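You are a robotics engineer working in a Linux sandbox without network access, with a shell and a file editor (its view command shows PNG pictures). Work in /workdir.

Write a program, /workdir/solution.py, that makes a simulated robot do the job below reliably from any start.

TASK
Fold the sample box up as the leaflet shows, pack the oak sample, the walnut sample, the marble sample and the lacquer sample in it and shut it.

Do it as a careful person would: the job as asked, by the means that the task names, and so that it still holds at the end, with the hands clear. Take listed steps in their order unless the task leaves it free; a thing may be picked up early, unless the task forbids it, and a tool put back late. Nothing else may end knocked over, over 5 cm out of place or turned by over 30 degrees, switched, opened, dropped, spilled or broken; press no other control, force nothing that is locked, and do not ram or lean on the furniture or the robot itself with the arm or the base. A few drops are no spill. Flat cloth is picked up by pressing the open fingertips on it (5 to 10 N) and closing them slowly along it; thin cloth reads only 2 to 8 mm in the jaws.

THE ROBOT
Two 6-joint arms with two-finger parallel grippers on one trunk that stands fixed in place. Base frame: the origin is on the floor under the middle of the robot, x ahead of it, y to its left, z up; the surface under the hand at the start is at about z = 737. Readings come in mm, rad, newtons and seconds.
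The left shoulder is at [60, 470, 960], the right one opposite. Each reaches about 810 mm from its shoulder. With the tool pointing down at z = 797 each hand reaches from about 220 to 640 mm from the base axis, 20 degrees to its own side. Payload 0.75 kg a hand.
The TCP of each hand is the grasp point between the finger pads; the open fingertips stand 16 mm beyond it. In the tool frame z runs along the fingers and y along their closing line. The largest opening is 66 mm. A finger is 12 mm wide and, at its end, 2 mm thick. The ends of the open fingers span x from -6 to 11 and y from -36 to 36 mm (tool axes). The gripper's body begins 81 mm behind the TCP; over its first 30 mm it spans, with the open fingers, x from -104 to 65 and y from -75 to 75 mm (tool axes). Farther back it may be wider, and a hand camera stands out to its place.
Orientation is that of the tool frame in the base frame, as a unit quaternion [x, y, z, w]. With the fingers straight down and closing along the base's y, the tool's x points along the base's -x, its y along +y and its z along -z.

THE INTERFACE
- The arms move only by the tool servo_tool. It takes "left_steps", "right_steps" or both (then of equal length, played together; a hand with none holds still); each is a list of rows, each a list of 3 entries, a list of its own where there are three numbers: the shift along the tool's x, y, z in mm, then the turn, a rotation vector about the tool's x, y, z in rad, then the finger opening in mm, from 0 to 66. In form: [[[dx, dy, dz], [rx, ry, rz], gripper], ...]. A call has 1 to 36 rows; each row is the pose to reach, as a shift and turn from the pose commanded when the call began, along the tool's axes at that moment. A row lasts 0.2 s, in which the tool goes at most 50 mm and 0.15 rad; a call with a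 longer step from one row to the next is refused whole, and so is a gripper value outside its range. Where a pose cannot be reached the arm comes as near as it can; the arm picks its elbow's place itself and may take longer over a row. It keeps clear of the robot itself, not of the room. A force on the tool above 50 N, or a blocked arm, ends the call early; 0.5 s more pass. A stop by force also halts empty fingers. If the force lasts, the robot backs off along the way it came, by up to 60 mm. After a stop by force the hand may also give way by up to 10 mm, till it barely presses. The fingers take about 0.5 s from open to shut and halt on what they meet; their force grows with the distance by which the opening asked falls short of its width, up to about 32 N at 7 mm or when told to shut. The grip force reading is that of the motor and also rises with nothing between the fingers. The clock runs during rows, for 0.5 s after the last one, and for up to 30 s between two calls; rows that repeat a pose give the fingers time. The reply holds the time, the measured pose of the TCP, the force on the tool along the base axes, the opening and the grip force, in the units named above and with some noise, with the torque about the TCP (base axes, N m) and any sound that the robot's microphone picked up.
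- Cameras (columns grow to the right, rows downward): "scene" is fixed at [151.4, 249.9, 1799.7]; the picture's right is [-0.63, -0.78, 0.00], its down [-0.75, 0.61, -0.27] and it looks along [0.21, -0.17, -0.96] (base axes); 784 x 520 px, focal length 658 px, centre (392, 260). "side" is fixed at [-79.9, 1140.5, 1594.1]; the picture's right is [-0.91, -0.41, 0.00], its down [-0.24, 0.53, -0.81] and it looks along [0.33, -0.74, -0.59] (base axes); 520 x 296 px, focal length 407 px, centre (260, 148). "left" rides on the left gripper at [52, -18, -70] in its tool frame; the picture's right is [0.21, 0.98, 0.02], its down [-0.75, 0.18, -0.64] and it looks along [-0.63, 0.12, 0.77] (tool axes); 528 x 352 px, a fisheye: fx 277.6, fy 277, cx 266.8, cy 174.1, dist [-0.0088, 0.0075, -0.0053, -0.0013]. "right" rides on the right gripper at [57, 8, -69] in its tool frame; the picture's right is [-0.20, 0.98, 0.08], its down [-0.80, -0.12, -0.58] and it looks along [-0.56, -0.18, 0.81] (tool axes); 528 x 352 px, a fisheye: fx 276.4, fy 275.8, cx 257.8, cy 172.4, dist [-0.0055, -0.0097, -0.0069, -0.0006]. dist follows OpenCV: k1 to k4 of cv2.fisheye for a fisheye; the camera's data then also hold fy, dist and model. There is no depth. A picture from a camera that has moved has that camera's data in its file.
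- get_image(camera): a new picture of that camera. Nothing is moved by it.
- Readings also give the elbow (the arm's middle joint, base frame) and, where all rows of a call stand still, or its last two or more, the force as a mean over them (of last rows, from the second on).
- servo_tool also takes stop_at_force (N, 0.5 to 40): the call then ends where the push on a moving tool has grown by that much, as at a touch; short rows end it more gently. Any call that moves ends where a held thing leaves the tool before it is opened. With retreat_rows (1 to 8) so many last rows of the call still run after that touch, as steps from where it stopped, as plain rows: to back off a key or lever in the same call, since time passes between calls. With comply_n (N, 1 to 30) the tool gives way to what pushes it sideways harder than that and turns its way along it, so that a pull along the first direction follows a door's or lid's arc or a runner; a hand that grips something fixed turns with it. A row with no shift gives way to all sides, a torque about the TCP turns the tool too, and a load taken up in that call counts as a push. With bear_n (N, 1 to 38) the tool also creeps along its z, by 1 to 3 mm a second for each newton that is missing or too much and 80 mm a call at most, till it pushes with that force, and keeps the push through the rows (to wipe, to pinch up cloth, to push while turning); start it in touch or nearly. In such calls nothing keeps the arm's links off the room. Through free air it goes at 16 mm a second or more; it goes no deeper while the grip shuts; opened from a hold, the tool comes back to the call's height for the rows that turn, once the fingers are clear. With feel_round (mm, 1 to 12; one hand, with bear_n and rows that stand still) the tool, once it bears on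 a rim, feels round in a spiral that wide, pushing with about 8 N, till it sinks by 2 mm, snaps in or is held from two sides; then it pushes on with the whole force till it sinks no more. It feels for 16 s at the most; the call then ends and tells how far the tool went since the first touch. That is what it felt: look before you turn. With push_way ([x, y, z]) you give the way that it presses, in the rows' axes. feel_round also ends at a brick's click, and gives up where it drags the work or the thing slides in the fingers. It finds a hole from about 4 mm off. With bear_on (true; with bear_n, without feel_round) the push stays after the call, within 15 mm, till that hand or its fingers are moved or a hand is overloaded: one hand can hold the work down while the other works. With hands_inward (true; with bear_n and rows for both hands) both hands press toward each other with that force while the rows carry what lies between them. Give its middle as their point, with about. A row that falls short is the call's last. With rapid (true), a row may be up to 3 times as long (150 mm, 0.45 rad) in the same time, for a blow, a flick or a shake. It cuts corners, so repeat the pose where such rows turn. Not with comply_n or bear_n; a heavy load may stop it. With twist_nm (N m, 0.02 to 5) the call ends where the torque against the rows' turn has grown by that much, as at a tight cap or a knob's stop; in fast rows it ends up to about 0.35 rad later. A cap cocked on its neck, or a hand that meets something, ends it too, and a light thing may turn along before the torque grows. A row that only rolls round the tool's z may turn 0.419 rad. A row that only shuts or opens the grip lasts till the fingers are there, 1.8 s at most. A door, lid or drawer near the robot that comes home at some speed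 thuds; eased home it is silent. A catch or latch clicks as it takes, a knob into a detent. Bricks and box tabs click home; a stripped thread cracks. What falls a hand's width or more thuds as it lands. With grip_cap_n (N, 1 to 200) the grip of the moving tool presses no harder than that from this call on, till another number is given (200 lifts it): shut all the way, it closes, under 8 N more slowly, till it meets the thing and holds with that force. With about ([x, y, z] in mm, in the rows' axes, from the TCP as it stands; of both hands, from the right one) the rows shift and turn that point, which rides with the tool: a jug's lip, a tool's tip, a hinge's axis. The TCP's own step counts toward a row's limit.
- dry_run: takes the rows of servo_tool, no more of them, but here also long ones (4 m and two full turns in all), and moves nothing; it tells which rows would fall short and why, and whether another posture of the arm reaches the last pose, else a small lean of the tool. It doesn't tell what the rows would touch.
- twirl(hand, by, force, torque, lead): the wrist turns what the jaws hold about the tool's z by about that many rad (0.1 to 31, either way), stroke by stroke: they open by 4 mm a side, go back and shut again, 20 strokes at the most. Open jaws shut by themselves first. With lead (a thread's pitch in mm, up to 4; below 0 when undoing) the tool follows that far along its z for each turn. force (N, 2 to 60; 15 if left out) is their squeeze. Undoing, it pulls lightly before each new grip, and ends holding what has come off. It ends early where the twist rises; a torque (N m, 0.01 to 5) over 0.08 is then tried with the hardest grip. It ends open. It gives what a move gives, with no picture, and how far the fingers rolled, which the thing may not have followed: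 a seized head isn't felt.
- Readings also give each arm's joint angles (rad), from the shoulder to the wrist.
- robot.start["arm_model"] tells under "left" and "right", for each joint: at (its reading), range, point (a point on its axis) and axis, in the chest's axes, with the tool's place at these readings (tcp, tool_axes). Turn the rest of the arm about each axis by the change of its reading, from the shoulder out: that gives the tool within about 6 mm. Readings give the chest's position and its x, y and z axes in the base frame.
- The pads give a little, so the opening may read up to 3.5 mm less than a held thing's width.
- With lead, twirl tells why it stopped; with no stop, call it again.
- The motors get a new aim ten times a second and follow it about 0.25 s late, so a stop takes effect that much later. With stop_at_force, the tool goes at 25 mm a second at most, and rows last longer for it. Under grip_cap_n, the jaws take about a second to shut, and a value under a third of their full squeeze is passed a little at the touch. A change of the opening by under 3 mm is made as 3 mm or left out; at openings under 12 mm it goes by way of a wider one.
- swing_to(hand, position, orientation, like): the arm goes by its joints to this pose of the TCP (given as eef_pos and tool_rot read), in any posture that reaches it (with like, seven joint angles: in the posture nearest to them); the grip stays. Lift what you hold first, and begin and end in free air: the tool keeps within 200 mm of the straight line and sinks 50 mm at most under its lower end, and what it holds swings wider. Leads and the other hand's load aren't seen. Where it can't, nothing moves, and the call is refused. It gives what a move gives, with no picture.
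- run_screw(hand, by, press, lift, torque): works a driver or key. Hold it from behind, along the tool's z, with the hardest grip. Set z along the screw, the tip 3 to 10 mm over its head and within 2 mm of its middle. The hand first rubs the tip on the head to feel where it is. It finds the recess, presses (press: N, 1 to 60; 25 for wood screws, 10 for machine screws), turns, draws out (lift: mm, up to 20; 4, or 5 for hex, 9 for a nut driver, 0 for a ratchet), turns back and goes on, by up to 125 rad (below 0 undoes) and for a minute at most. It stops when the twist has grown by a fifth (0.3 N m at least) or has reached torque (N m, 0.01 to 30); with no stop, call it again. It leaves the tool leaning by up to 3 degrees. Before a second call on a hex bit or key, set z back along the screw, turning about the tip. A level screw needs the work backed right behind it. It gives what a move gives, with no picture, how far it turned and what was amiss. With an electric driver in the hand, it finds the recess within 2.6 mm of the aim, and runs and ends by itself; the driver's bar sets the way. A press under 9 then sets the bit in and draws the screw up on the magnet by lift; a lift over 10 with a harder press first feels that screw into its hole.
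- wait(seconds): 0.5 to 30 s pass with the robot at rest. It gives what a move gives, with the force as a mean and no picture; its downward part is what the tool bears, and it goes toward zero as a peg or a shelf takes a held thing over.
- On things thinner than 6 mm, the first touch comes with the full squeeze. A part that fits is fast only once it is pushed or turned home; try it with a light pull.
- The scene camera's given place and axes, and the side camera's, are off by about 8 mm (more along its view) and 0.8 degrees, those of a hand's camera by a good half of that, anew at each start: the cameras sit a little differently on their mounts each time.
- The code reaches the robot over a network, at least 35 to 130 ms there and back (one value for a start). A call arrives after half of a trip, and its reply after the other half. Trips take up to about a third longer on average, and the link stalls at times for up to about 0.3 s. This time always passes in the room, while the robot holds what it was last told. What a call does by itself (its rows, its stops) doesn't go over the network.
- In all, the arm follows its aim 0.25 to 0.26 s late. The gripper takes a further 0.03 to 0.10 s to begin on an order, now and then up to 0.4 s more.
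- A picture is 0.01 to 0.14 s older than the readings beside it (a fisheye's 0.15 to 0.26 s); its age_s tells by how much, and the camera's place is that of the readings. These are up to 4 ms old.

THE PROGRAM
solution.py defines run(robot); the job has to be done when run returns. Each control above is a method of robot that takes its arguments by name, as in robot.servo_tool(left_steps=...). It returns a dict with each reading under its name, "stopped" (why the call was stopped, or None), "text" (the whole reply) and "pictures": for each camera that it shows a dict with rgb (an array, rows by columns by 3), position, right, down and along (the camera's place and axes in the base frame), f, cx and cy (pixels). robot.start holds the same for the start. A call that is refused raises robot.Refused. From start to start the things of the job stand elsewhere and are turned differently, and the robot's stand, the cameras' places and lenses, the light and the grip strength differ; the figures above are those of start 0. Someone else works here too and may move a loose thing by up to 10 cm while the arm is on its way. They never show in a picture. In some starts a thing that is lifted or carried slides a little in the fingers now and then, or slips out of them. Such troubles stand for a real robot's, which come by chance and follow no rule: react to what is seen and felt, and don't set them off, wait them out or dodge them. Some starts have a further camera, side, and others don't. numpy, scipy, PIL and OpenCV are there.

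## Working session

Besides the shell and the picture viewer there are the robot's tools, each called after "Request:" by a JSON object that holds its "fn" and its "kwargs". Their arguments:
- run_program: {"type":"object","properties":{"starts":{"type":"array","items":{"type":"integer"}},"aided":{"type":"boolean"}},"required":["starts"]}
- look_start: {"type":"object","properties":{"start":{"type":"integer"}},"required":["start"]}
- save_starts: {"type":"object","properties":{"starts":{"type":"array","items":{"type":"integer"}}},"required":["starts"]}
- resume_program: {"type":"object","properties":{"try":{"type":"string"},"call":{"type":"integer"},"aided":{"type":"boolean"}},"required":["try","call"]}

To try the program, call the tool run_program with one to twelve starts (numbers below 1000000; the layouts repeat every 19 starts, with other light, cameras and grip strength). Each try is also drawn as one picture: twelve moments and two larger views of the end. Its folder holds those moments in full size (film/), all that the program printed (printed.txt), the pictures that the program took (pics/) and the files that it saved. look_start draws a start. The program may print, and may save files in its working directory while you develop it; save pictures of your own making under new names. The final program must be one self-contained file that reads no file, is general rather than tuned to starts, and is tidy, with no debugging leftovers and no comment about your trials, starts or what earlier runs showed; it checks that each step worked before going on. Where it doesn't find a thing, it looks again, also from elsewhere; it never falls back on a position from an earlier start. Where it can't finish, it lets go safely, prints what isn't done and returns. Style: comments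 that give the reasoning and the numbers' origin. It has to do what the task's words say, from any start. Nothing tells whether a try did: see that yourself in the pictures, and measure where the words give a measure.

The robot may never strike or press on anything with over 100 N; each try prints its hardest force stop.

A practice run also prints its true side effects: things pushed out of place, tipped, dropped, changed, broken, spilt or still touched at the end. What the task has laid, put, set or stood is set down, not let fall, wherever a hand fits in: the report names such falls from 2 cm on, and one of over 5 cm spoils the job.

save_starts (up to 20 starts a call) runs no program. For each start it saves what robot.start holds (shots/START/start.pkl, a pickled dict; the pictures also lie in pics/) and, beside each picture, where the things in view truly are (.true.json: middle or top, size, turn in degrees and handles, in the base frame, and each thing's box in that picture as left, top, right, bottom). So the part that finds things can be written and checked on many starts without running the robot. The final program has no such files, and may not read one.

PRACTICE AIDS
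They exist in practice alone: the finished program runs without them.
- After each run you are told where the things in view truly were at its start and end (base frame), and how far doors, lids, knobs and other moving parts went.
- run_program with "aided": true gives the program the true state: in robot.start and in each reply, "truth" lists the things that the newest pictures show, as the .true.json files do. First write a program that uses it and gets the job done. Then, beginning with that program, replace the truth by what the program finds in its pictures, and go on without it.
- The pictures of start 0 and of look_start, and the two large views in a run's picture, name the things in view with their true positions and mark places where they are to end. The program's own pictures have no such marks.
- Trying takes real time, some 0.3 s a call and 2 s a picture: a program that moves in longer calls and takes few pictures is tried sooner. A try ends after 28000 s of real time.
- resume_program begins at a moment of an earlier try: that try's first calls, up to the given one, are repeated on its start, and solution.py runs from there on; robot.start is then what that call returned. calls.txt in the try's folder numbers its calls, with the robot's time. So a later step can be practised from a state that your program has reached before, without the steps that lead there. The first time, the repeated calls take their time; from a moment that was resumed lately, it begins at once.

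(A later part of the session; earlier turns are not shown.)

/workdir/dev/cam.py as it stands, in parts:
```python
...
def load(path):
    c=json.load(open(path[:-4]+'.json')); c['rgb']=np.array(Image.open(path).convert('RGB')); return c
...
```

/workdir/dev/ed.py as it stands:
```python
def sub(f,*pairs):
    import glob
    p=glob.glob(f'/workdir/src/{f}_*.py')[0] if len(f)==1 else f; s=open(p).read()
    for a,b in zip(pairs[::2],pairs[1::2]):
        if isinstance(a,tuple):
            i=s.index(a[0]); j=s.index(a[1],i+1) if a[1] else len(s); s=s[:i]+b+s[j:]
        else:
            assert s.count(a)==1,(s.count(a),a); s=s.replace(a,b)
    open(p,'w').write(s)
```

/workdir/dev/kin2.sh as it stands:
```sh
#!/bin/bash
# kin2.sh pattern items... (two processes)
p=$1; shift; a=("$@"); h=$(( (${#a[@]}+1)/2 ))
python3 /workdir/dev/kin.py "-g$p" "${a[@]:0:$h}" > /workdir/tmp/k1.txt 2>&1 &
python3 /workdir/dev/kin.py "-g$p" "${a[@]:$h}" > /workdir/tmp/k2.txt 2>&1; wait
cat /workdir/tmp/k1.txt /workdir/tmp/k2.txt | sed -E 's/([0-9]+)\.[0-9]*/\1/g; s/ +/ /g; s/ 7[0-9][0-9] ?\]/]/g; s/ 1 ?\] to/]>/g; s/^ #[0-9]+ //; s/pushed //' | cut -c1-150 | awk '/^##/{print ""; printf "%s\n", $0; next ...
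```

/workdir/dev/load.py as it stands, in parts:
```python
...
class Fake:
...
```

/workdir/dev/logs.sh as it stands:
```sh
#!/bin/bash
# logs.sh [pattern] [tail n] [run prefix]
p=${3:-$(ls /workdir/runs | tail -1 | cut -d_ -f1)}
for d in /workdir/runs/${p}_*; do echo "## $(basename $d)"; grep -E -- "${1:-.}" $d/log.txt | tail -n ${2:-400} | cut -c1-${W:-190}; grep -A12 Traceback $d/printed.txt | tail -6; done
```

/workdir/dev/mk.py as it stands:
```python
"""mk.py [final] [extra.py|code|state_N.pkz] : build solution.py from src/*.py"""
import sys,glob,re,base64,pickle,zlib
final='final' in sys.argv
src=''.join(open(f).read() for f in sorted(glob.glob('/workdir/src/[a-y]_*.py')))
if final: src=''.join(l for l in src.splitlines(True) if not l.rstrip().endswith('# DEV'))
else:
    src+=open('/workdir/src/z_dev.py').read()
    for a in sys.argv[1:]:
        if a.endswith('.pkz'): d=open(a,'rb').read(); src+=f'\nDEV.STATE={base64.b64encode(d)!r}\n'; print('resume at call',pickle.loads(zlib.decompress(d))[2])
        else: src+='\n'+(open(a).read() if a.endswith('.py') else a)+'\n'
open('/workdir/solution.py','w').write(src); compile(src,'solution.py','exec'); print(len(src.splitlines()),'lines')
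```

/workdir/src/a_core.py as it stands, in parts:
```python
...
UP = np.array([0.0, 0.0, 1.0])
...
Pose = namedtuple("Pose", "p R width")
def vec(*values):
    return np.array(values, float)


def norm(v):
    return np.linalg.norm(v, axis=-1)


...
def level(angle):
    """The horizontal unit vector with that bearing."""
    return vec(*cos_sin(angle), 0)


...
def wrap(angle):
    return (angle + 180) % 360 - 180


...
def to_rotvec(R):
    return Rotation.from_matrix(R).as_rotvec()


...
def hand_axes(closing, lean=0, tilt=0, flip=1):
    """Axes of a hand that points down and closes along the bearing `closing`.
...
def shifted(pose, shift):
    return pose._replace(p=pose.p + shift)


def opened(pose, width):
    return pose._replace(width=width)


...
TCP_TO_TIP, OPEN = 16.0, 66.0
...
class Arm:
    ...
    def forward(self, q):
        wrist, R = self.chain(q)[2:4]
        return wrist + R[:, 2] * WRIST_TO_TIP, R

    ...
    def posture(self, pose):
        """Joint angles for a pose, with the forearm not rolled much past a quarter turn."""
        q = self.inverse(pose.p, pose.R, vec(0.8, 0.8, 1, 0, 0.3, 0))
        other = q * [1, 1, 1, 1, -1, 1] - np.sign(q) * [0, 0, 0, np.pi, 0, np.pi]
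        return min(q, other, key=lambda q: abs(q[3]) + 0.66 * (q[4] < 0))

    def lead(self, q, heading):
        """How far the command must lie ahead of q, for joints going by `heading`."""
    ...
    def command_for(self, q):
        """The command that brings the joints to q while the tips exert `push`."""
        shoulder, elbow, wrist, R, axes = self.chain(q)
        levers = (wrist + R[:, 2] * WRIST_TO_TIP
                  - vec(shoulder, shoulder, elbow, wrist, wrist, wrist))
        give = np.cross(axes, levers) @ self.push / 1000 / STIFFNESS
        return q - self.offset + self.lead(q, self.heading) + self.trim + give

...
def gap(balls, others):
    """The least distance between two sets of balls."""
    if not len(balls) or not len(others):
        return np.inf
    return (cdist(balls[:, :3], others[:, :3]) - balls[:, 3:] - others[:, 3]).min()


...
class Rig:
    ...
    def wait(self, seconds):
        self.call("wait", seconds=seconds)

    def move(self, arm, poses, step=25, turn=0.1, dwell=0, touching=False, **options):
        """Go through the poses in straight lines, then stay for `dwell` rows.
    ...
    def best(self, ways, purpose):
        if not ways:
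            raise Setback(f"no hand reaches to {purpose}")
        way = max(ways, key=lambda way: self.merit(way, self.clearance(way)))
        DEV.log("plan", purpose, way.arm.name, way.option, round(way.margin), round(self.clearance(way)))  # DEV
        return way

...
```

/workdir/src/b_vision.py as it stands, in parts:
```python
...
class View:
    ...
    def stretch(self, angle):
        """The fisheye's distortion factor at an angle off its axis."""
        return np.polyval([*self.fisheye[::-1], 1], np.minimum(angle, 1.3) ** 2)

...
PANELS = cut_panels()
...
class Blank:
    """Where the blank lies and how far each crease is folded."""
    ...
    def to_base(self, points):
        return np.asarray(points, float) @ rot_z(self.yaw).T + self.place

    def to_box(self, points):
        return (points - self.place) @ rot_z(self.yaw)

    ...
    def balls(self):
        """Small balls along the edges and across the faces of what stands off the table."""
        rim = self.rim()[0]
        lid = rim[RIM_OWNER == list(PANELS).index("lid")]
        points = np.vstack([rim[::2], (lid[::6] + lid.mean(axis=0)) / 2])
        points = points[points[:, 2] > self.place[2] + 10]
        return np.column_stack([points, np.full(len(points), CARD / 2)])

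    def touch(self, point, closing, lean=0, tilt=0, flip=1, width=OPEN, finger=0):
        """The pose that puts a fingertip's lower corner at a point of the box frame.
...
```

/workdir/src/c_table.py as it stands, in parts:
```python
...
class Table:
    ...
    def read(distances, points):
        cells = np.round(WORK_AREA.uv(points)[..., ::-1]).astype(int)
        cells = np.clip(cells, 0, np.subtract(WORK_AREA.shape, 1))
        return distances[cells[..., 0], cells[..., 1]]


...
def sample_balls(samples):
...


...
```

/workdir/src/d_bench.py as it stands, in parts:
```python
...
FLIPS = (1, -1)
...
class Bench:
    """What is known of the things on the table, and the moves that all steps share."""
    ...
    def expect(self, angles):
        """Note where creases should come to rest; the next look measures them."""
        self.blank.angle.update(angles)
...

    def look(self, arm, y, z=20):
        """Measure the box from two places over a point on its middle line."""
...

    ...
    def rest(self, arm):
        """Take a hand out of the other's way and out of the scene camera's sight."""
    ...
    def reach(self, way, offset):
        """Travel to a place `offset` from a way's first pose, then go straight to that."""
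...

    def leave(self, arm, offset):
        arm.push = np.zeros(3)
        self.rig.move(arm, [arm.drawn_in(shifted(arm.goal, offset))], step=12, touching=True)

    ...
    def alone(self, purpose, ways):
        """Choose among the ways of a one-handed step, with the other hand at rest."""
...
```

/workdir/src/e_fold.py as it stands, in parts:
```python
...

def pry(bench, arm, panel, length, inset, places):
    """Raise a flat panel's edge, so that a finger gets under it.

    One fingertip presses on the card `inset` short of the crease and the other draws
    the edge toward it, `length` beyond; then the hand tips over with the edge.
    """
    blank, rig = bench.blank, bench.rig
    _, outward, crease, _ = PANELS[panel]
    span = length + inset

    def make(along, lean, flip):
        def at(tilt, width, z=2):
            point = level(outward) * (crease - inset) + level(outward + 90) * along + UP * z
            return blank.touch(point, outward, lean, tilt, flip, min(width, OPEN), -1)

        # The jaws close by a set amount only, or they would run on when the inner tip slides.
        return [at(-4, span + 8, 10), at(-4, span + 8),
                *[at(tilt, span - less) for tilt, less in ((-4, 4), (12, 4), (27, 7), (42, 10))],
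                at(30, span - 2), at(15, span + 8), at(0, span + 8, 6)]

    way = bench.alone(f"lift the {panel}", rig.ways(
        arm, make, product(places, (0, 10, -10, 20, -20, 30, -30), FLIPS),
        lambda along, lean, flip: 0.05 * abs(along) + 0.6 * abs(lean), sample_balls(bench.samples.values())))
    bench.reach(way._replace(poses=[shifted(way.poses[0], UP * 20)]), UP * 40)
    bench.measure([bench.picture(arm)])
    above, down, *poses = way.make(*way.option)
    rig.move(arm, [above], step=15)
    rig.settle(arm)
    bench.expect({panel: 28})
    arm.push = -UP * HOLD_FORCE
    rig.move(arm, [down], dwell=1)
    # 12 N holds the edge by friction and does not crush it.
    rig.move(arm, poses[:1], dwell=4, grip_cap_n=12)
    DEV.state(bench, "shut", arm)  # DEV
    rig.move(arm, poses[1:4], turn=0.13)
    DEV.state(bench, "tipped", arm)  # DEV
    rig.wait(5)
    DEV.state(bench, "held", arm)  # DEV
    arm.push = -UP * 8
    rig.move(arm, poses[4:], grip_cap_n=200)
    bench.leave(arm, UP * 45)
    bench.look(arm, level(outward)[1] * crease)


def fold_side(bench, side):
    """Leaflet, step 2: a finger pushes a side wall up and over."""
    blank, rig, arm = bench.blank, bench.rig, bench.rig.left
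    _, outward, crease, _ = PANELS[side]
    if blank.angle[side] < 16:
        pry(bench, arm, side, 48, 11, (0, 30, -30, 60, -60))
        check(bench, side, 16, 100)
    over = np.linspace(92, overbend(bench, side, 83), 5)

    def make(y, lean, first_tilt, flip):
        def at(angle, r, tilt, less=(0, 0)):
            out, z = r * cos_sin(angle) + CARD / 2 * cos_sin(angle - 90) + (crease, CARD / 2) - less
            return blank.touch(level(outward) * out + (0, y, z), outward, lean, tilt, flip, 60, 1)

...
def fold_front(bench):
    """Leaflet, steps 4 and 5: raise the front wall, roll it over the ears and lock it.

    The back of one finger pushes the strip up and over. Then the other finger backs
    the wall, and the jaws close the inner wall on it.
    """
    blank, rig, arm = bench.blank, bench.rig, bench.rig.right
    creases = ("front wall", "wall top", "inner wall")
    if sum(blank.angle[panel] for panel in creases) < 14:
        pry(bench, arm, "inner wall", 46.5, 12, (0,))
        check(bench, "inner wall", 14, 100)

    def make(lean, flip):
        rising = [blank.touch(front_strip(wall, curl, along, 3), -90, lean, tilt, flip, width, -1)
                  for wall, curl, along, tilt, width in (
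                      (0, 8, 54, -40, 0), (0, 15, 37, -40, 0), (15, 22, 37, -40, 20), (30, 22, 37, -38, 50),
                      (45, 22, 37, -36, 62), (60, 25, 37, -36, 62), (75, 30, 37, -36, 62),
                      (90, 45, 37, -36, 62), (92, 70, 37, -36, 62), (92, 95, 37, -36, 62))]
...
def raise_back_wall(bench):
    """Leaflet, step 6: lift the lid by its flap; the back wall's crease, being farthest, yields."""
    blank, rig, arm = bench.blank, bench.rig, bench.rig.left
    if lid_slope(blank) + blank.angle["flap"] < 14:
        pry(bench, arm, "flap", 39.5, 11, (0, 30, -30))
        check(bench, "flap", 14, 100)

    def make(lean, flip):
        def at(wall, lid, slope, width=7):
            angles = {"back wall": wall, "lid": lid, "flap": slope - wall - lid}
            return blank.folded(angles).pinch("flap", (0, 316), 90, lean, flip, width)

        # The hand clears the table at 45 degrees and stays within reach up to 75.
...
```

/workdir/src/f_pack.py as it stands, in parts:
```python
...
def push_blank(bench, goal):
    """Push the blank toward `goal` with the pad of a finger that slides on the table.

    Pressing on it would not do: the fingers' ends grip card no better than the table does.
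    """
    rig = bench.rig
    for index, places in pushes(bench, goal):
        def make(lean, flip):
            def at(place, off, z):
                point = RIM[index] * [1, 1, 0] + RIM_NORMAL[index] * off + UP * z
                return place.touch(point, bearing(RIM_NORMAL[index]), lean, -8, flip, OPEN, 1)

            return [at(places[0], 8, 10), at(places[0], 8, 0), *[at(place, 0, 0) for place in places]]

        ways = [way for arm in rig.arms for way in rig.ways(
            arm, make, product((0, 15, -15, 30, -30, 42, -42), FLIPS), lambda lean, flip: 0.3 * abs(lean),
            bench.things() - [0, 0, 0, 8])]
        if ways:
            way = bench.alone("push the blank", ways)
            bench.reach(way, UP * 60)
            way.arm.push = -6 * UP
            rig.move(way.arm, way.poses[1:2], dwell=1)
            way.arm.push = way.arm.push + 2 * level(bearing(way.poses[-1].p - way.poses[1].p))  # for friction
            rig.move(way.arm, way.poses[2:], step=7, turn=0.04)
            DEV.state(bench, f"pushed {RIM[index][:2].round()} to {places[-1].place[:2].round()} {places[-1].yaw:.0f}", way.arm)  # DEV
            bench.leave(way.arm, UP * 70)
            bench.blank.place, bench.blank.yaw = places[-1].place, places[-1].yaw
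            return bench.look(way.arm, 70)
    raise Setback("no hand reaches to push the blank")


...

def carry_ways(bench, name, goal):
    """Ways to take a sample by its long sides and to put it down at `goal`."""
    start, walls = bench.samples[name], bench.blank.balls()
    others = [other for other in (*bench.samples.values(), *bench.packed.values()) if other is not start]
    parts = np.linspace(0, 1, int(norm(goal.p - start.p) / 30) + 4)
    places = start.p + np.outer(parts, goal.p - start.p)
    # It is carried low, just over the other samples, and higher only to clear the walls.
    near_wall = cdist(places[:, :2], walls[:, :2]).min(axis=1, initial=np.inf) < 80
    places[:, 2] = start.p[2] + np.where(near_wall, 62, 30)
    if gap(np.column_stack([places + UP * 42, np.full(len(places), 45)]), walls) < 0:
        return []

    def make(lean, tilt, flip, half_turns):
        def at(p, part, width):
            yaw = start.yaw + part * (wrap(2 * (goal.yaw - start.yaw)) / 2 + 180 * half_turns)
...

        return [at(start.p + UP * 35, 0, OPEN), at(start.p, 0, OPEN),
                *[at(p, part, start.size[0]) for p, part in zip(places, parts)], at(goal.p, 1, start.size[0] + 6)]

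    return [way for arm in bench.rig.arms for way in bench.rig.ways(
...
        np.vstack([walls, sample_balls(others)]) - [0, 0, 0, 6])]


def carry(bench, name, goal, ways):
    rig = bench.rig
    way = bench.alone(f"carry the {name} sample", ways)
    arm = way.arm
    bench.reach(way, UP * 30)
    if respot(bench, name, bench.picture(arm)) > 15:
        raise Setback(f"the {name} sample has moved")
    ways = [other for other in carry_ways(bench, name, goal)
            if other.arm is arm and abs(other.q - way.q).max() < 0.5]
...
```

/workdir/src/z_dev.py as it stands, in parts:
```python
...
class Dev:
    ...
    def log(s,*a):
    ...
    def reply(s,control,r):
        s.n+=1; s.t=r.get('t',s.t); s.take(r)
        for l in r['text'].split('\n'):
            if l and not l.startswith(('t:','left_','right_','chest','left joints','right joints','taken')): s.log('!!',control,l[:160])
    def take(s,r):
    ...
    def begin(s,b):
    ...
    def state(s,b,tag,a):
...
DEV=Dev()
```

```bash
cd /workdir && cat > tmp/e1.py <<'EOF'
exec(open('/workdir/dev/ed.py').read())
sub('f',('def carry_ways','def carry('),'''def carry_ways(bench, name, goal):
    """Ways to take a sample by its long sides and to put it down at `goal`."""
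    blank, start, walls = bench.blank, bench.samples[name], bench.blank.balls()
    others = [other for other in (*bench.samples.values(), *bench.packed.values()) if other is not start]

    def make(lean, tilt, flip, half_turns):
        def at(p, part, width):
            yaw = start.yaw + part * (wrap(2 * (goal.yaw - start.yaw)) / 2 + 180 * half_turns)
            return Blank(p, yaw).touch(UP * (4 + abs(tilt) / 3), 0, lean, tilt, flip, width)

        return [at(start.p + UP * 35, 0, OPEN), at(start.p, 0, OPEN),
                *[at(p, part, start.size[0]) for p, part in zip(places, parts)], at(goal.p, 1, start.size[0] + 6)]

    # It goes straight or else round the raised lid, and is turned on the last stretch.
    behind = min(blank.to_box(start.p)[1], 330)
    for detour in [[]] + [blank.to_base([(x, behind, 0), (x, 40, 0)]) for x in (-165, 165) if behind > 60]:
        corners = [start.p, *detour, goal.p]
        stretches = [np.linspace(a, b, int(norm(b - a) / 30) + 4) for a, b in zip(corners, corners[1:])]
        places = np.vstack(stretches)
        parts = np.r_[np.zeros(len(places) - len(stretches[-1])), np.linspace(0, 1, len(stretches[-1]))]
        # It is carried low, just over the other samples, and higher only to clear the walls.
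        near_wall = cdist(places[:, :2], walls[walls[:, 2] < start.p[2] + 55, :2]).min(axis=1, initial=np.inf) < 70
        places[:, 2] = start.p[2] + np.where(near_wall, 62, 30)
        if gap(np.column_stack([places + UP * 42, np.full(len(places), 45)]), walls) > 0:
            ways = [way for arm in bench.rig.arms for way in bench.rig.ways(
                arm, make, product((0, 12, -12, 24, -24, 36, -36), (0, 12, -12), FLIPS, (0, 1, -1)),
                lambda lean, tilt, flip, half_turns: 0.25 * abs(lean) + 1.5 * abs(tilt) + 2 * abs(half_turns),
                np.vstack([walls, sample_balls(others)]) - [0, 0, 0, 6])]
            if ways:
                return ways
    return []


''')
EOF
python3 tmp/e1.py; python3 dev/mk.py "DEV.cheat=True"; dev/kin2.sh "plan (carry|turn)" 5 10 16 12 | sed 's/plan carry the//g; s/sample //g'
```

```text
2085 lines

## 5 FAIL 15 pack the marble sample: no hand can carry the marble t=1124 n=358 cpu=19
 walnut right (24, 0, 1, 0) 40 40 |  lacquer left (24, 0, 1, 0) 23 23 |  oak right (36, -12, 1, 0) 12 12 |  marble left (24, 0, -1, -1) 16 16 |  lacquer left (0, 0, -1, 0) 21 21 |  marble left (0, 0, -1, 0) 32 32 |  oak right (-24, 0, -1, 0) 7 7 |  walnut right (0, 0, -1, 0) 9 9 |  marble left (0, 0, -1, 0) 28 28 |  marble left (0, 0, -1, 0) 28 28 |  marble left (0, 0, -1, 0) 28 28 | 
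## 10 ok t=1116 n=314 cpu=12
 marble right (0, 0, 1, 0) 47 47 |  lacquer right (24, 0, 1, 0) 8 8 |  walnut left (0, 0, 1, 0) 33 33 |  oak right (24, 12, 1, 1) 18 18 |  walnut left (-12, -12, -1, -1) 7 7 |  marble right (0, 0, -1, 0) 7 7 |  lacquer right (0, 0, -1, 0) 7 7 | 
## 16 ok t=1153 n=324 cpu=14
 walnut right (-12, 0, -1, -1) 25 25 |  oak right (-24, 0, -1, -1) 34 34 |  lacquer left (36, 0, -1, 1) 24 24 |  marble left (0, 0, 1, 0) 29 29 |  oak right (-12, 0, -1, 0) 7 7 |  walnut right (0, 0, -1, 0) 7 7 |  marble left (-12, -12, -1, -1) 6 6 |  lacquer left (-12, -12, -1, -1) 1 1 | 
## 12 ok t=1200 n=355 cpu=11
 oak right (24, 0, 1, 0) 6 6 |  walnut left (12, 0, 1, 0) 17 17 |  marble left (-24, -12, -1, 0) 21 21 |  lacquer left (24, 0, 1, 0) 25 25 |  oak right (-24, 12, -1, 0) 4 4 |  walnut left (-12, 0, -1, 0) 8 8 |  marble left (-24, 0, -1, 0) 9 9 |  lacquer left (-24, 0, -1, 0) 8 8 | 
```

Request:
{"fn": "run_program", "kwargs": {"starts": [4,14], "aided": true}}

```text
start 4: the program ran to its end; ended at 272 s after 144 calls; force stops 4, the hardest at 50 N; side effects: none; picture: runs/056_start4/film.png
truly, at the start (base frame, mm): sample box middle [411.0, 119.0, 733.0], turned 6.0 degrees; oak sample middle [558.0, -128.0, 740.0], turned 19.0 degrees; sample box inside top [411.0, 120.0, 734.0], turned 6.0 degrees; walnut sample middle [422.0, -217.0, 740.0], turned -43.0 degrees; marble sample middle [517.0, -280.0, 740.0], turned -156.0 degrees; lacquer sample middle [331.0, -157.0, 740.0], turned 121.0 degrees; sample box left front ear middle [309.0, -6.0, 733.0], turned to -0.0 degrees (shut 90.0, open 0.0); sample box left side middle [296.0, 105.0, 733.0], turned to 0.0 degrees (shut 90.0, open 0.0); sample box front wall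 middle [424.0, 8.0, 733.0], turned to -0.0 degrees (shut 90.0, open 0.0); sample box wall top middle [427.0, -19.0, 733.0], turned to -0.0 degrees (shut 90.0, open 0.0); sample box inner wall middle [430.0, -45.0, 733.0], turned to 0.0 degrees (shut 90.0, open 0.0); sample box left back ear middle [284.0, 215.0, 733.0], turned to 0.0 degrees (shut 90.0, open 0.0); sample box back wall middle [399.0, 229.0, 733.0], turned to -0.0 degrees (shut 90.0, open 0.0); sample box right front ear middle [539.0, 20.0, 733.0], turned to -0.0 degrees (shut 90.0, open 0.0); sample box right side middle [526.0, 132.0, 733.0], turned to 0.0 degrees (shut 90.0, open 0.0); sample box left lid wing middle [281.0, 325.0, 733.0], turned to 0.0 degrees (shut 90.0, open 0.0)
truly, at the end (base frame, mm): sample box middle [411.0, 104.0, 733.0], turned 5.0 degrees; oak sample middle [569.0, -210.0, 740.0], turned -64.0 degrees; sample box inside top [411.0, 105.0, 734.0], turned 5.0 degrees; walnut sample middle [286.0, -291.0, 740.0], turned -51.0 degrees; marble sample middle [517.0, -280.0, 740.0], turned -156.0 degrees; lacquer sample middle [316.0, -392.0, 740.0], turned 107.0 degrees; sample box left lid wing middle [286.0, 313.0, 733.0], turned to 0.0 degrees (shut 90.0, open 0.0); sample box lid flap middle [383.0, 420.0, 733.0], turned to -0.0 degrees (shut 90.0, open 0.0); sample box lid middle [392.0, 319.0, 733.0], turned to 0.0 degrees (shut 90.0, open 0.0); sample box left back ear middle [286.0, 203.0, 733.0], turned to 0.0 degrees (shut 90.0, open 0.0); sample box back wall middle [401.0, 214.0, 733.0], turned to -0.0 degrees (shut 90.0, open 0.0); sample box right lid wing middle [497.0, 332.0, 733.0], turned to 0.0 degrees (shut 90.0, open 0.0); sample box right back ear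 middle [516.0, 224.0, 733.0], turned to 0.0 degrees (shut 90.0, open 0.0); sample box left side middle [296.0, 93.0, 733.0], turned to 0.0 degrees (shut 90.0, open 0.0); sample box inner wall middle [425.0, -61.0, 733.0], turned to 0.0 degrees (shut 90.0, open 0.0); sample box right side middle [526.0, 114.0, 733.0], turned to 0.0 degrees (shut 90.0, open 0.0)
truly, parts that move: sample box left front ear turns from 90 (shut) to 0 (open) degrees: -0 at the start, -0 to -0 on the way, 0 at the end; sample box left side turns from 90 (shut) to 0 (open) degrees: 0 at the start, 0 to 0 on the way, 0 at the end; sample box front wall turns from 90 (shut) to 0 (open) degrees: -0 at the start, -0 to -0 on the way, 0 at the end; sample box wall top turns from 90 (shut) to 0 (open) degrees: -0 at the start, -0 to -0 on the way, 0 at the end; sample box inner wall turns from 90 (shut) to 0 (open) degrees: 0 at the start, 0 to 0 on the way, 0 at the end; sample box left back ear turns from 90 (shut) to 0 (open) degrees: 0 at the start, 0 to 0 on the way, 0 at the end; sample box back wall turns from 90 (shut) to 0 (open) degrees: -0 at the start, -0 to -0 on the way, -0 at the end; sample box right front ear turns from 90 (shut) to 0 (open) degrees: -0 at the start, -0 to -0 on the way, 0 at the end
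Could not calibrate the hands: the left arm was stopped: stopped in row 9 (left hand): the force on the tool passed its limit at 50 N (the readings are from after the stop); the commanded pose is now the measured one.

start 14: the program ran to its end; ended at 419 s after 205 calls; force stops 1, the hardest at 50 N; side effects: none; picture: runs/056_start14/film.png
truly, at the start (base frame, mm): sample box middle [399.0, 244.0, 738.0], turned 7.0 degrees; oak sample middle [419.0, -22.0, 746.0], turned 65.0 degrees; sample box inside top [399.0, 246.0, 740.0], turned 7.0 degrees; walnut sample middle [294.0, -173.0, 746.0], turned -64.0 degrees; marble sample middle [284.0, -68.0, 746.0], turned 9.0 degrees; lacquer sample middle [429.0, -147.0, 746.0], turned 75.0 degrees; sample box front wall middle [413.0, 134.0, 738.0], turned to -0.0 degrees (shut 90.0, open 0.0); sample box wall top middle [417.0, 107.0, 738.0], turned to -0.0 degrees (shut 90.0, open 0.0); sample box left front ear middle [299.0, 118.0, 738.0], turned to -0.0 degrees (shut 90.0, open 0.0); sample box inner wall middle [420.0, 80.0, 738.0], turned to 0.0 degrees (shut 90.0, open 0.0); sample box left side middle [285.0, 229.0, 738.0], turned to 0.0 degrees (shut 90.0, open 0.0); sample box right front ear middle [528.0, 147.0, 738.0], turned to -0.0 degrees (shut 90.0, open 0.0); sample box right side middle [514.0, 259.0, 738.0], turned to 0.0 degrees (shut 90.0, open 0.0); sample box back wall middle [385.0, 354.0, 738.0], turned to -0.0 degrees (shut 90.0, open 0.0); sample box left back ear middle [271.0, 339.0, 738.0], turned to 0.0 degrees (shut 90.0, open 0.0); sample box right back ear middle [500.0, 368.0, 738.0], turned to 0.0 degrees (shut 90.0, open 0.0)
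truly, at the end (base frame, mm): sample box middle [409.0, 63.0, 738.0], turned 0.0 degrees; oak sample middle [607.0, -297.0, 746.0], turned 108.0 degrees; sample box inside top [409.0, 65.0, 740.0], turned 0.0 degrees; walnut sample middle [287.0, -290.0, 746.0], turned -52.0 degrees; marble sample middle [486.0, -309.0, 746.0], turned -69.0 degrees; lacquer sample middle [548.0, -228.0, 746.0], turned 116.0 degrees; sample box left lid wing middle [302.0, 282.0, 738.0], turned to 0.0 degrees (shut 90.0, open 0.0); sample box lid flap middle [406.0, 381.0, 738.0], turned to -0.0 degrees (shut 90.0, open 0.0); sample box lid middle [407.0, 280.0, 738.0], turned to 0.0 degrees (shut 90.0, open 0.0); sample box left back ear middle [293.0, 173.0, 738.0], turned to 0.1 degrees (shut 90.0, open 0.0); sample box back wall middle [408.0, 174.0, 738.0], turned to -0.0 degrees (shut 90.0, open 0.0); sample box right lid wing middle [513.0, 284.0, 738.0], turned to 0.0 degrees (shut 90.0, open 0.0); sample box inner wall middle [410.0, -102.0, 738.0], turned to 0.0 degrees (shut 90.0, open 0.0); sample box right back ear middle [524.0, 175.0, 738.0], turned to 0.0 degrees (shut 90.0, open 0.0); sample box left side middle [293.0, 62.0, 738.0], turned to 0.1 degrees (shut 90.0, open 0.0); sample box wall top middle [410.0, -75.0, 738.0], turned to 0.0 degrees (shut 90.0, open 0.0)
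truly, parts that move: sample box front wall turns from 90 (shut) to 0 (open) degrees: -0 at the start, -0 to 0.1 on the way, 0.1 at the end; sample box wall top turns from 90 (shut) to 0 (open) degrees: -0 at the start, -0 to -0 on the way, 0 at the end; sample box left front ear turns from 90 (shut) to 0 (open) degrees: -0 at the start, -0 to 0.1 on the way, 0.1 at the end; sample box inner wall turns from 90 (shut) to 0 (open) degrees: 0 at the start, 0 to 0 on the way, 0 at the end; sample box left side turns from 90 (shut) to 0 (open) degrees: 0 at the start, 0 to 0.1 on the way, 0.1 at the end; sample box right front ear turns from 90 (shut) to 0 (open) degrees: -0 at the start, -0 to 0.2 on the way, 0.2 at the end; sample box right side turns from 90 (shut) to 0 (open) degrees: 0 at the start, 0 to 0 on the way, 0 at the end; sample box back wall turns from 90 (shut) to 0 (open) degrees: -0 at the start, -0 to -0 on the way, -0 at the end
Could not fold the left side: the left side stands at 0 degrees.
```

```bash
cd /workdir && dev/logs.sh "." 400 | grep -v -E "sample|gripped|put |plan push|goal" | awk '/^## /{print; p=0} /===== 2/{p=1} p'
```

```text
## 056_start14
#141 ===== 2 fold the left side t=281
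#141 plan lift the left side left (-30, 0, -1) 27 27
#142 !! servo_tool stops so far: 1, the hardest at 50 N
#143 !! servo_tool stops so far: 1, the hardest at 50 N
#144 !! servo_tool stops so far: 1, the hardest at 50 N
#145   look 87 88  [414.  67.] 3 err 3.5,-2.5,-1.0,0.0 
#146 !! servo_tool stops so far: 1, the hardest at 50 N
#147 !! servo_tool stops so far: 1, the hardest at 50 N
#148 !! servo_tool stops so far: 1, the hardest at 50 N
#149 !! servo_tool stops so far: 1, the hardest at 50 N
#149   shut lag -10,1,2 push 0,0,-22 w56.5 err 3.6,-1.5,-1.0,0.0 
#150 !! servo_tool stops so far: 1, the hardest at 50 N
#150   tipped lag -7,0,2 push 0,0,-22 w45.0 err 3.6,-1.5,-1.0,0.0 
#151 !! wait stops so far: 1, the hardest at 50 N
#151   held lag -6,-1,2 push 0,0,-22 w45.5 err 2.6,-0.5,-1.0,0.0 
#152 !! servo_tool stops so far: 1, the hardest at 50 N
#153 !! servo_tool stops so far: 1, the hardest at 50 N
#154 !! servo_tool stops so far: 1, the hardest at 50 N
#156 !! servo_tool stops so far: 1, the hardest at 50 N
#157   look 266 268  [420.  67.] 3 err 2.0,-0.7,-0.7,-0.1 
#157 SETBACK the left side stands at 0 degrees
#158 !! servo_tool stops so far: 1, the hardest at 50 N
#159 !! servo_tool stops so far: 1, the hardest at 50 N
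#161 !! servo_tool stops so far: 1, the hardest at 50 N
#162   look 268 269  [420.  67.] 3 err 1.9,-0.8,-0.7,-0.2 
#162 plan lift the left side left (-30, 0, -1) 29 29
#163 !! servo_tool stops so far: 1, the hardest at 50 N
#164 !! servo_tool stops so far: 1, the hardest at 50 N
#165   look 78 85  [421.  73.] 3 err 3.4,5.0,-0.8,-0.2 
#166 !! servo_tool stops so far: 1, the hardest at 50 N
#167 !! servo_tool stops so far: 1, the hardest at 50 N
#168 !! servo_tool stops so far: 1, the hardest at 50 N
#168   shut lag -10,1,2 push 0,0,-22 w56.8 err 3.4,5.0,-0.8,-0.2 
#169 !! servo_tool stops so far: 1, the hardest at 50 N
#169   tipped lag -7,-0,1 push 0,0,-22 w45.0 err 3.4,5.0,-0.8,-0.2 
#170 !! wait stops so far: 1, the hardest at 50 N
#170   held lag -6,-1,1 push 0,0,-22 w45.5 err 1.4,6.1,-0.8,-0.2 
#171 !! servo_tool stops so far: 1, the hardest at 50 N
#172 !! servo_tool stops so far: 1, the hardest at 50 N
#173 !! servo_tool stops so far: 1, the hardest at 50 N
#175 !! servo_tool stops so far: 1, the hardest at 50 N
#176   look 269 271  [429.  67.] 3 err 1.7,-1.1,-0.7,-0.3 
#176 SETBACK the left side stands at 0 degrees
#177 !! servo_tool stops so far: 1, the hardest at 50 N
#178 !! servo_tool stops so far: 1, the hardest at 50 N
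#180 !! servo_tool stops so far: 1, the hardest at 50 N
#181   look 266 270  [428.  67.] 3 err 1.3,-1.4,-0.6,-0.4 
#182 !! servo_tool stops so far: 1, the hardest at 50 N
#183 !! servo_tool stops so far: 1, the hardest at 50 N
#184 !! servo_tool stops so far: 1, the hardest at 50 N
#185 !! servo_tool stops so far: 1, the hardest at 50 N
#185   pushed [140.  15.] to [406.  66.] 0 lag 7,5,3 push -2,-0,-6 w66.0 err 17.3,-1.2,-0.6,0.6 
#186 !! servo_tool stops so far: 1, the hardest at 50 N
#187 !! servo_tool stops so far: 1, the hardest at 50 N
#189 !! servo_tool stops so far: 1, the hardest at 50 N
#190   look 296 297  [404.  65.] 1 err 1.0,-0.3,-0.7,-0.3 
#190 plan lift the left side left (-30, 0, -1) 20 20
#191 !! servo_tool stops so far: 1, the hardest at 50 N
#192 !! servo_tool stops so far: 1, the hardest at 50 N
#193   look 78 85  [405.  72.] 0 err 2.5,6.8,-0.8,-0.6 
#194 !! servo_tool stops so far: 1, the hardest at 50 N
#195 !! servo_tool stops so far: 1, the hardest at 50 N
#196 !! servo_tool stops so far: 1, the hardest at 50 N
#196   shut lag -10,2,2 push 0,0,-22 w59.5 err 3.5,6.8,-0.8,-0.6 
#197 !! servo_tool stops so far: 1, the hardest at 50 N
#197   tipped lag -6,0,2 push 0,0,-22 w47.5 err 3.5,6.8,-0.8,-0.6 
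#198 !! wait stops so far: 1, the hardest at 50 N
#198   held lag -5,-1,2 push 0,0,-22 w48.2 err 2.5,7.8,-0.8,-0.6 
#199 !! servo_tool stops so far: 1, the hardest at 50 N
#200 !! servo_tool stops so far: 1, the hardest at 50 N
#201 !! servo_tool stops so far: 1, the hardest at 50 N
#203 !! servo_tool stops so far: 1, the hardest at 50 N
#204   look 269 271  [410.  63.] 0 err 1.3,-0.3,-0.8,0.4 
#204 SETBACK the left side stands at 0 degrees
#205 !! servo_tool stops so far: 1, the hardest at 50 N
## 056_start4
```

```bash
cd /workdir && sed -i "s/'right joints','taken'))/'right joints','taken','stops so far'))/" src/z_dev.py && W=250 dev/logs.sh "push|stopped|survey" 400 | grep -v -E "stops so far|lag.*0,0,-22" | cut -c1-170 | head -24; grep -n -B1 -A1 "stopped" runs/056_start4/calls.txt | cut -c1-200 | head; ls runs/056_start4 runs/056_start4/film | tr '\n' ' '
```

```text
## 056_start14
#37 survey 1848 1853 err 2.2,-1.1,-1.4,0.1
#48   gripped lag 0,0,-0 push 0,0,0 w49.0 err 2.2,-1.1,-1.4,0.1 
#52   put lag -0,-0,0 push 0,0,0 w49.0 err 2.2,-1.1,-1.4,0.1 
#62   gripped lag -0,1,-1 push 0,0,0 w49.0 err 2.2,-1.1,-1.4,0.1 
#66   put lag -2,-0,-1 push 0,0,0 w49.0 err 2.2,-1.1,-1.4,0.1 
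#78   gripped lag 1,0,-1 push 0,0,0 w49.8 err 2.2,-1.1,-1.4,0.1 
#83   put lag -0,-0,0 push 0,0,0 w49.8 err 2.2,-1.1,-1.4,0.1 
#96   gripped lag 0,0,-0 push 0,0,0 w49.2 err 2.2,-1.1,-1.4,0.1 
#100   put lag -2,0,-0 push 0,0,0 w49.2 err 2.2,-1.1,-1.4,0.1 
#103 plan push the blank left (0, 1) 48 48
#108 !! servo_tool stopped in row 23 (left hand): the force on the tool passed its limit at 50 N (the readings are from after the stop); the commanded pose is now the mea
#108 SETBACK the left arm was stopped: stopped in row 23 (left hand): the force on the tool passed its limit at 50 N (the readings are from after the stop); the commanded
#116 plan push the blank left (0, 1) 48 48
#120   pushed [  7. 336.] to [408.  69.] 2 lag 3,22,0 push 0,-2,-6 w66.0 err 2.5,119.7,-1.3,1.1 
#141 survey 2569 2584 err 1.9,-0.8,-1.0,0.0
#181 plan push the blank left (42, 1) 19 19
#185   pushed [140.  15.] to [406.  66.] 0 lag 7,5,3 push -2,-0,-6 w66.0 err 17.3,-1.2,-0.6,0.6 
## 056_start4
#38 survey 1881 1953 err -1.2,0.9,1.4,0.7
#53   gripped lag -0,0,0 push 0,0,0 w45.5 err -1.2,0.9,1.4,0.7 
#57   put lag -1,0,1 push 0,0,0 w45.5 err -1.2,0.9,1.4,0.7 
#69   gripped lag 2,1,-0 push 0,0,0 w45.5 err -1.2,0.9,1.4,0.7 
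#73   put lag -1,-1,-0 push 0,0,0 w45.5 err -1.2,0.9,1.4,0.7 
runs/056_start4: calls.txt film film.png log.txt look_0108.pkz look_0123.pkz look_0136.pkz pics printed.txt solution.py state_0.pkz state_1.pkz  runs/056_start4/film: 00_0s.png 01_14s.png 02_38s.png 03_59s.png 04_81s.png 05_99s.png 06_111s.png 07_134s.png 08_162s.png 09_195s.png 10_233s.png 11_272s.png 
```

```bash
cd /workdir && grep -E "plan push|!! servo_tool stopped" runs/056_start4/log.txt | cut -c1-80; sed -n '99,104p' runs/056_start4/calls.txt | cut -c1-260; python3 - <<'EOF'
exec(open('/workdir/dev/load.py').read())
b=Bench(Fake(4)); a=b.rig.left
for p,cl in (((425,460,737),90),((330,35,737),180),((480,130,737),0),((392,-150,737),-90)):
    a=b.rig.left if p[1]>0 else b.rig.right
    pose=Pose(vec(*p),hand_axes(cl,0,-8),66); q=a.posture(pose); a.heading[:]=0
    C=[]
    for k in range(3):
        a.push=np.zeros(3); c0=a.command_for(q); a.push=np.eye(3)[k]; C.append(a.forward(a.command_for(q))[0]-a.forward(c0)[0])
    print(p,q); print(np.array(C))
    for j in (0,1,2,4):
        h=np.eye(6)[j]; print(' band',j,a.forward(q+a.lead(q,h)-a.lead(q,0))[0]-a.forward(q)[0],end='')
    print()
EOF
```

```text
#95 plan push the blank left (0, 1) 48 48
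#100 !! servo_tool stopped in row 8 (left hand): the force on the tool passed it
#108 plan push the blank left (0, 1) 48 48
#115 !! servo_tool stopped in row 13 (left hand): the force on the tool passed i
#123 plan push the blank left (0, 1) 48 48
#128 !! servo_tool stopped in row 9 (left hand): the force on the tool passed it
#136 plan push the blank left (0, 1) 48 48
#140 !! servo_tool stopped in row 9 (left hand): the force on the tool passed it
99 178.4 s servo_tool
100 180.6 s servo_tool
101 181.8 s servo_tool
102 183.8 s servo_tool
103 184.6 s swing_to
104 187.0 s servo_tool
(425, 460, 737) [-0.05  0.49  2.04  0.24  0.63 -0.25]
[[ 1.13  0.12  0.49]
 [ 0.11  0.91 -0.  ]
 [ 0.44 -0.01  0.53]]
 band 0 [-0.02 -0.8   0.  ] band 1 [-4.08 -0.22 -6.53] band 2 [-3.31 -0.18 -1.21] band 4 [-0.63 -0.16  0.02]
(330, 35, 737) [ 1.07  0.79  1.41 -0.16  0.87  2.74]
[[ 1.46  0.34  0.37]
 [ 0.34  1.23 -0.59]
 [ 0.34 -0.53  1.07]]
 band 0 [-0.96 -0.59  0.  ] band 1 [ -2.4    4.35 -11.08] band 2 [-1.36  2.47 -1.83] band 4 [-0.25  0.59 -0.03]
(480, 130, 737) [ 0.65  1.02  0.94  0.09  1.29 -0.95]
[[ 1.34  0.58  0.44]
 [ 0.57  1.58 -0.39]
 [ 0.39 -0.35  1.16]]
 band 0 [-0.75 -0.92  0.  ] band 1 [ -4.28   3.23 -12.58] band 2 [-1.89  1.43 -1.81] band 4 [-0.52  0.37  0.07]
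(392, -150, 737) [ 0.72  0.65  1.71  0.16  0.7  -2.54]
[[ 1.26 -0.15  0.48]
 [-0.15  1.14  0.45]
 [ 0.44  0.42  0.87]]
 band 0 [-0.7   0.73  0.  ] band 1 [-3.47 -3.03 -9.28] band 2 [-2.31 -2.02 -1.66] band 4 [-0.54 -0.36 -0.05]
```

```bash
cd /workdir && cat > tmp/x1.py <<'EOF'
DEV.cheat=True
def run(robot):
    b=DEV.begin(Bench(robot)); rig=b.rig; a=rig.left; k=b.blank
    F={}
    old=DEV.reply
    def reply(c,r): old(c,r); F['f']=r.get('left_force',F.get('f'))
    DEV.reply=reply
    b.rest(rig.right)
    y=336.5
    for tilt,N,n in ((-8,6,6),(-8,0,6)):
        at=lambda y,z: k.touch(vec(30,y,z),90,0,tilt,1,OPEN,1)
        w=rig.best(rig.ways(a,lambda:[at(y+8,10)],[()]),'x'); b.reach(w,UP*60); DEV.state(b,f"air {F['f']}",a)
        a.push=-(N+.01)*UP; rig.move(a,[at(y+8,0)],dwell=1); DEV.state(b,f"down {F['f']}",a)
        try:
            for i in range(n):
                rig.move(a,[at(y+8-7*(i+1),0)]); DEV.state(b,f"{F['f']} rot {np.degrees(to_rotvec(a.pose.R@a.goal.R.T)).round(1)} h {a.heading}",a)
        except Setback as e: DEV.log(F['f'])
        b.leave(a,UP*70); b.look(a,70)
EOF
python3 dev/mk.py runs/056_start4/state_1.pkz tmp/x1.py
```

```text
resume at call 39
2105 lines
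```

Request:
{"fn": "resume_program", "kwargs": {"try": "056_start4", "call": 39, "aided": true}}

```text
start 4: the program ran to its end; ended at 128 s after 32 calls; force stops 0; side effects: none; picture: runs/057_start4/film.png
truly, at the start (base frame, mm): sample box middle [411.0, 119.0, 733.0], turned 6.0 degrees; oak sample middle [558.0, -128.0, 740.0], turned 19.0 degrees; sample box inside top [411.0, 120.0, 734.0], turned 6.0 degrees; walnut sample middle [422.0, -217.0, 740.0], turned -43.0 degrees; marble sample middle [517.0, -280.0, 740.0], turned -156.0 degrees; lacquer sample middle [331.0, -157.0, 740.0], turned 121.0 degrees; sample box left front ear middle [309.0, -6.0, 733.0], turned to -0.0 degrees (shut 90.0, open 0.0); sample box left side middle [296.0, 105.0, 733.0], turned to 0.0 degrees (shut 90.0, open 0.0); sample box front wall middle [424.0, 8.0, 733.0], turned to -0.0 degrees (shut 90.0, open 0.0); sample box wall top middle [427.0, -19.0, 733.0], turned to -0.0 degrees (shut 90.0, open 0.0); sample box inner wall middle [430.0, -45.0, 733.0], turned to 0.0 degrees (shut 90.0, open 0.0); sample box left back ear middle [284.0, 215.0, 733.0], turned to 0.0 degrees (shut 90.0, open 0.0); sample box back wall middle [399.0, 229.0, 733.0], turned to -0.0 degrees (shut 90.0, open 0.0); sample box right front ear middle [539.0, 20.0, 733.0], turned to -0.0 degrees (shut 90.0, open 0.0); sample box right side middle [526.0, 132.0, 733.0], turned to 0.0 degrees (shut 90.0, open 0.0); sample box left lid wing middle [281.0, 325.0, 733.0], turned to 0.0 degrees (shut 90.0, open 0.0)
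truly, at the end (base frame, mm): sample box middle [418.0, 51.0, 733.0], turned 7.0 degrees; oak sample middle [558.0, -128.0, 740.0], turned 19.0 degrees; sample box inside top [418.0, 53.0, 734.0], turned 7.0 degrees; walnut sample middle [422.0, -217.0, 740.0], turned -43.0 degrees; marble sample middle [517.0, -280.0, 740.0], turned -156.0 degrees; lacquer sample middle [328.0, -160.0, 740.0], turned 120.0 degrees; sample box back wall middle [405.0, 161.0, 733.0], turned to -0.0 degrees (shut 90.0, open 0.0); sample box left back ear middle [290.0, 148.0, 733.0], turned to 0.0 degrees (shut 90.0, open 0.0); sample box lid middle [393.0, 266.0, 733.0], turned to 0.0 degrees (shut 90.0, open 0.0); sample box left lid wing middle [288.0, 257.0, 733.0], turned to 0.0 degrees (shut 90.0, open 0.0); sample box left side middle [303.0, 38.0, 733.0], turned to 0.0 degrees (shut 90.0, open 0.0); sample box right back ear middle [520.0, 174.0, 733.0], turned to 0.0 degrees (shut 90.0, open 0.0); sample box right lid wing middle [498.0, 281.0, 733.0], turned to 0.0 degrees (shut 90.0, open 0.0); sample box right side middle [533.0, 65.0, 733.0], turned to -0.0 degrees (shut 90.0, open 0.0); sample box lid flap middle [382.0, 367.0, 733.0], turned to -0.0 degrees (shut 90.0, open 0.0); sample box front wall middle [430.0, -59.0, 733.0], turned to -0.0 degrees (shut 90.0, open 0.0)
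truly, parts that move: sample box left front ear turns from 90 (shut) to 0 (open) degrees: -0 at the start, -0 to -0 on the way, -0 at the end; sample box left side turns from 90 (shut) to 0 (open) degrees: 0 at the start, 0 to 0 on the way, 0 at the end; sample box front wall turns from 90 (shut) to 0 (open) degrees: -0 at the start, -0 to -0 on the way, -0 at the end; sample box wall top turns from 90 (shut) to 0 (open) degrees: -0 at the start, -0 to -0 on the way, -0 at the end; sample box inner wall turns from 90 (shut) to 0 (open) degrees: 0 at the start, 0 to 0 on the way, 0 at the end; sample box left back ear turns from 90 (shut) to 0 (open) degrees: 0 at the start, 0 to 0 on the way, 0 at the end; sample box back wall turns from 90 (shut) to 0 (open) degrees: -0 at the start, -0 to -0 on the way, -0 at the end; sample box right front ear turns from 90 (shut) to 0 (open) degrees: -0 at the start, -0 to -0 on the way, 0 at the end
```

```bash
cd /workdir && dev/logs.sh | sed -E 's/ +/ /g; s/push [^ ]+ w[0-9.]+//'
```

```text
## 057_start4
#39 plan x left () 48 48
#42 air [-6.4, 0.3, 4.1] lag 0,0,-0  err -1.2,0.9,1.4,0.7 
#43 down [-6.5, 1.3, 14.3] lag 0,1,1  err -1.2,0.9,1.4,0.7 
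#44 [-12.6, 9.3, 16.6] rot [0.4 0.1 0.8] h [ 1. 1. -1. 1. -1. 1.] lag 1,8,1  err -1.2,0.9,1.4,0.7 
#45 [-13.3, 16.7, 19.1] rot [0.7 0.3 1.4] h [ 1. 1. -1. 1. -1. 1.] lag 1,15,1  err -1.2,0.9,1.4,0.7 
#46 [-12.0, 22.1, 17.8] rot [1.1 0.3 1.7] h [ 1. 1. -1. 1. -1. 1.] lag 1,20,0  err -1.2,0.9,1.4,0.7 
#47 [-12.0, 24.4, 18.5] rot [1.3 0.4 1.8] h [ 1. 1. -1. 1. -1. 1.] lag 2,21,0  err -1.2,0.9,1.4,0.7 
#48 [-12.2, 20.2, 16.5] rot [1.2 0.3 1.6] h [ 1. 1. -1. 1. -1. 1.] lag 2,18,0  err -0.0,10.8,1.4,0.7 
#49 [-12.7, 20.8, 17.6] rot [1.2 0.4 1.8] h [ 1. 1. -1. -1. -1. 1.] lag 2,19,0  err -0.3,16.9,1.4,0.7 
#54 look 340 342 [411. 87.] 7 err -0.9,1.7,1.7,0.5 
#54 plan x left () 48 48
#59 air [-0.4, 0.5, -6.8] lag -1,-0,0  err -0.9,1.7,1.7,0.5 
#60 down [-5.2, 0.5, 4.7] lag 1,-1,2  err -0.9,1.7,1.7,0.5 
#61 [-6.5, 1.0, 5.1] rot [-0.2 -0.1 0.2] h [ 1. 1. -1. -1. -1. 1.] lag 0,0,1  err -0.9,1.7,1.7,0.5 
#62 [-11.3, 5.8, 8.9] rot [-0. -0. 0.9] h [ 1. 1. -1. -1. -1. 1.] lag 1,5,1  err -0.8,2.7,1.7,0.5 
#63 [-9.6, 7.4, 7.1] rot [ 0.1 -0.1 0.5] h [ 1. 1. -1. -1. -1. 1.] lag 2,4,1  err -0.8,10.8,1.7,0.5 
#64 [-7.8, 8.2, 7.3] rot [ 0.2 -0.2 0.3] h [ 1. 1. -1. -1. 1. 1.] lag 1,6,1  err -0.3,15.8,1.7,0.5 
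#65 [-7.9, 5.6, 6.2] rot [ 0.1 -0.3 0.1] h [ 1. 1. -1. -1. 1. 1.] lag 1,4,1  err -1.2,24.9,1.7,0.5 
#66 [-8.9, 7.7, 7.1] rot [ 0.2 -0.4 0.1] h [ 1. 1. -1. -1. 1. 1.] lag 2,5,1  err -2.6,31.1,1.7,0.5 
#71 look 359 360 [417. 52.] 7 err -0.9,1.6,1.6,-0.3 
```

```bash
cd /workdir
cat > tmp/e1.py <<'EOF'
exec(open('/workdir/dev/ed.py').read())
sub('d','    def leave(self','''    def skim(self, arm, poses):
        """Feel for the table at the first pose, then go on barely touching it.

        The fingertips are grippy: one that is pressed on the table jams.
        """
        arm.push = -5 * UP
        self.rig.move(arm, poses[:1], dwell=1)
        arm.push, felt = np.zeros(3), (arm.pose.p - arm.goal.p) * UP
        self.rig.move(arm, [shifted(pose, felt) for pose in poses], step=7, turn=0.04, dwell=1, touching=True)

    def leave(self''')
sub('f',('            way.arm.push = -6 * UP','            DEV.state(bench, f"pushed'),'            bench.skim(way.arm, way.poses[1:])\n',
"the fingers' ends grip card no better than the table does","the fingers grip card no better than the table does")
sub('e',('def pry','def fold_side'),'''def pry(bench, arm, panel, length, inset, places):
    """Raise a flat panel's edge, so that a finger gets under it.

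    One fingertip presses on the card `inset` short of the crease and the other draws
    the edge toward it, `length` beyond; then the hand tips over with the edge.
    """
    blank, rig = bench.blank, bench.rig
    _, outward, crease, _ = PANELS[panel]
    span = length + inset

    def make(along, lean, flip):
        def at(finger, out, z, tilt, width):
            point = level(outward) * (crease + out) + level(outward + 90) * along + UP * z
            return blank.touch(point, outward, lean, tilt, flip, width, finger)

        # The pad finds the edge by pushing the blank a little. The jaws must shut while
        # one tip is on the card and the other still on the table, at a tilt of -3 to -1;
        # as the tilt is not known that well, they shut in three stages.
        return [at(1, length + 8, 10, -7, span + 3), at(1, length + 8, 0, -7, span + 3),
                at(1, length - 6, 0, -7, span + 3),
                *[at(0, length - 7 - span / 2, 1.5, tilt, span - less)
                  for tilt, less in ((-3.7, -3), (-3.7, 0), (-2.2, 0), (-2.2, 3.1), (-0.7, 3.1), (-0.7, 6.2))],
                *[at(-1, -inset - 6, 2, tilt, span - tilt / 6) for tilt in (12, 27, 42)],
                at(-1, -inset - 6, 2, 30, span), at(-1, -inset - 6, 8, 5, span + 8)]

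    way = bench.alone(f"lift the {panel}", rig.ways(
        arm, make, product(places, (0, 10, -10, 20, -20, 30, -30), FLIPS),
        lambda along, lean, flip: 0.05 * abs(along) + 0.6 * abs(lean), sample_balls(bench.samples.values())))
    bench.reach(way, UP * 60)
    bench.expect({panel: 28})
    bench.skim(arm, way.poses[1:3])
    DEV.state(bench, "edge", arm)  # DEV
    poses = [shifted(pose, arm.pose.p - way.poses[2].p) for pose in way.poses[3:]]
    arm.push = -UP * 18
    # 10 N holds the edge by friction and does not crush it.
    rig.move(arm, [pose for pose in poses[:6] for _ in range(3)], grip_cap_n=10)
    DEV.state(bench, "shut", arm)  # DEV
    rig.move(arm, [opened(pose, pose.width - 9) for pose in poses[6:9]], turn=0.13)
    DEV.state(bench, "tipped", arm)  # DEV
    rig.wait(5)
    DEV.state(bench, "held", arm)  # DEV
    arm.push = -UP * 5
    rig.move(arm, poses[9:], grip_cap_n=200)
    bench.leave(arm, UP * 45)
    bench.look(arm, level(outward)[1] * crease)


''','side, 48, 11,','side, 48, 10,','"flap", 39.5, 11,','"flap", 39.5, 10,','46.5, 12, (0,)','46.5, 14, (0,)')
EOF
python3 tmp/e1.py; python3 dev/mk.py "DEV.cheat=True"
```

```text
2095 lines
```

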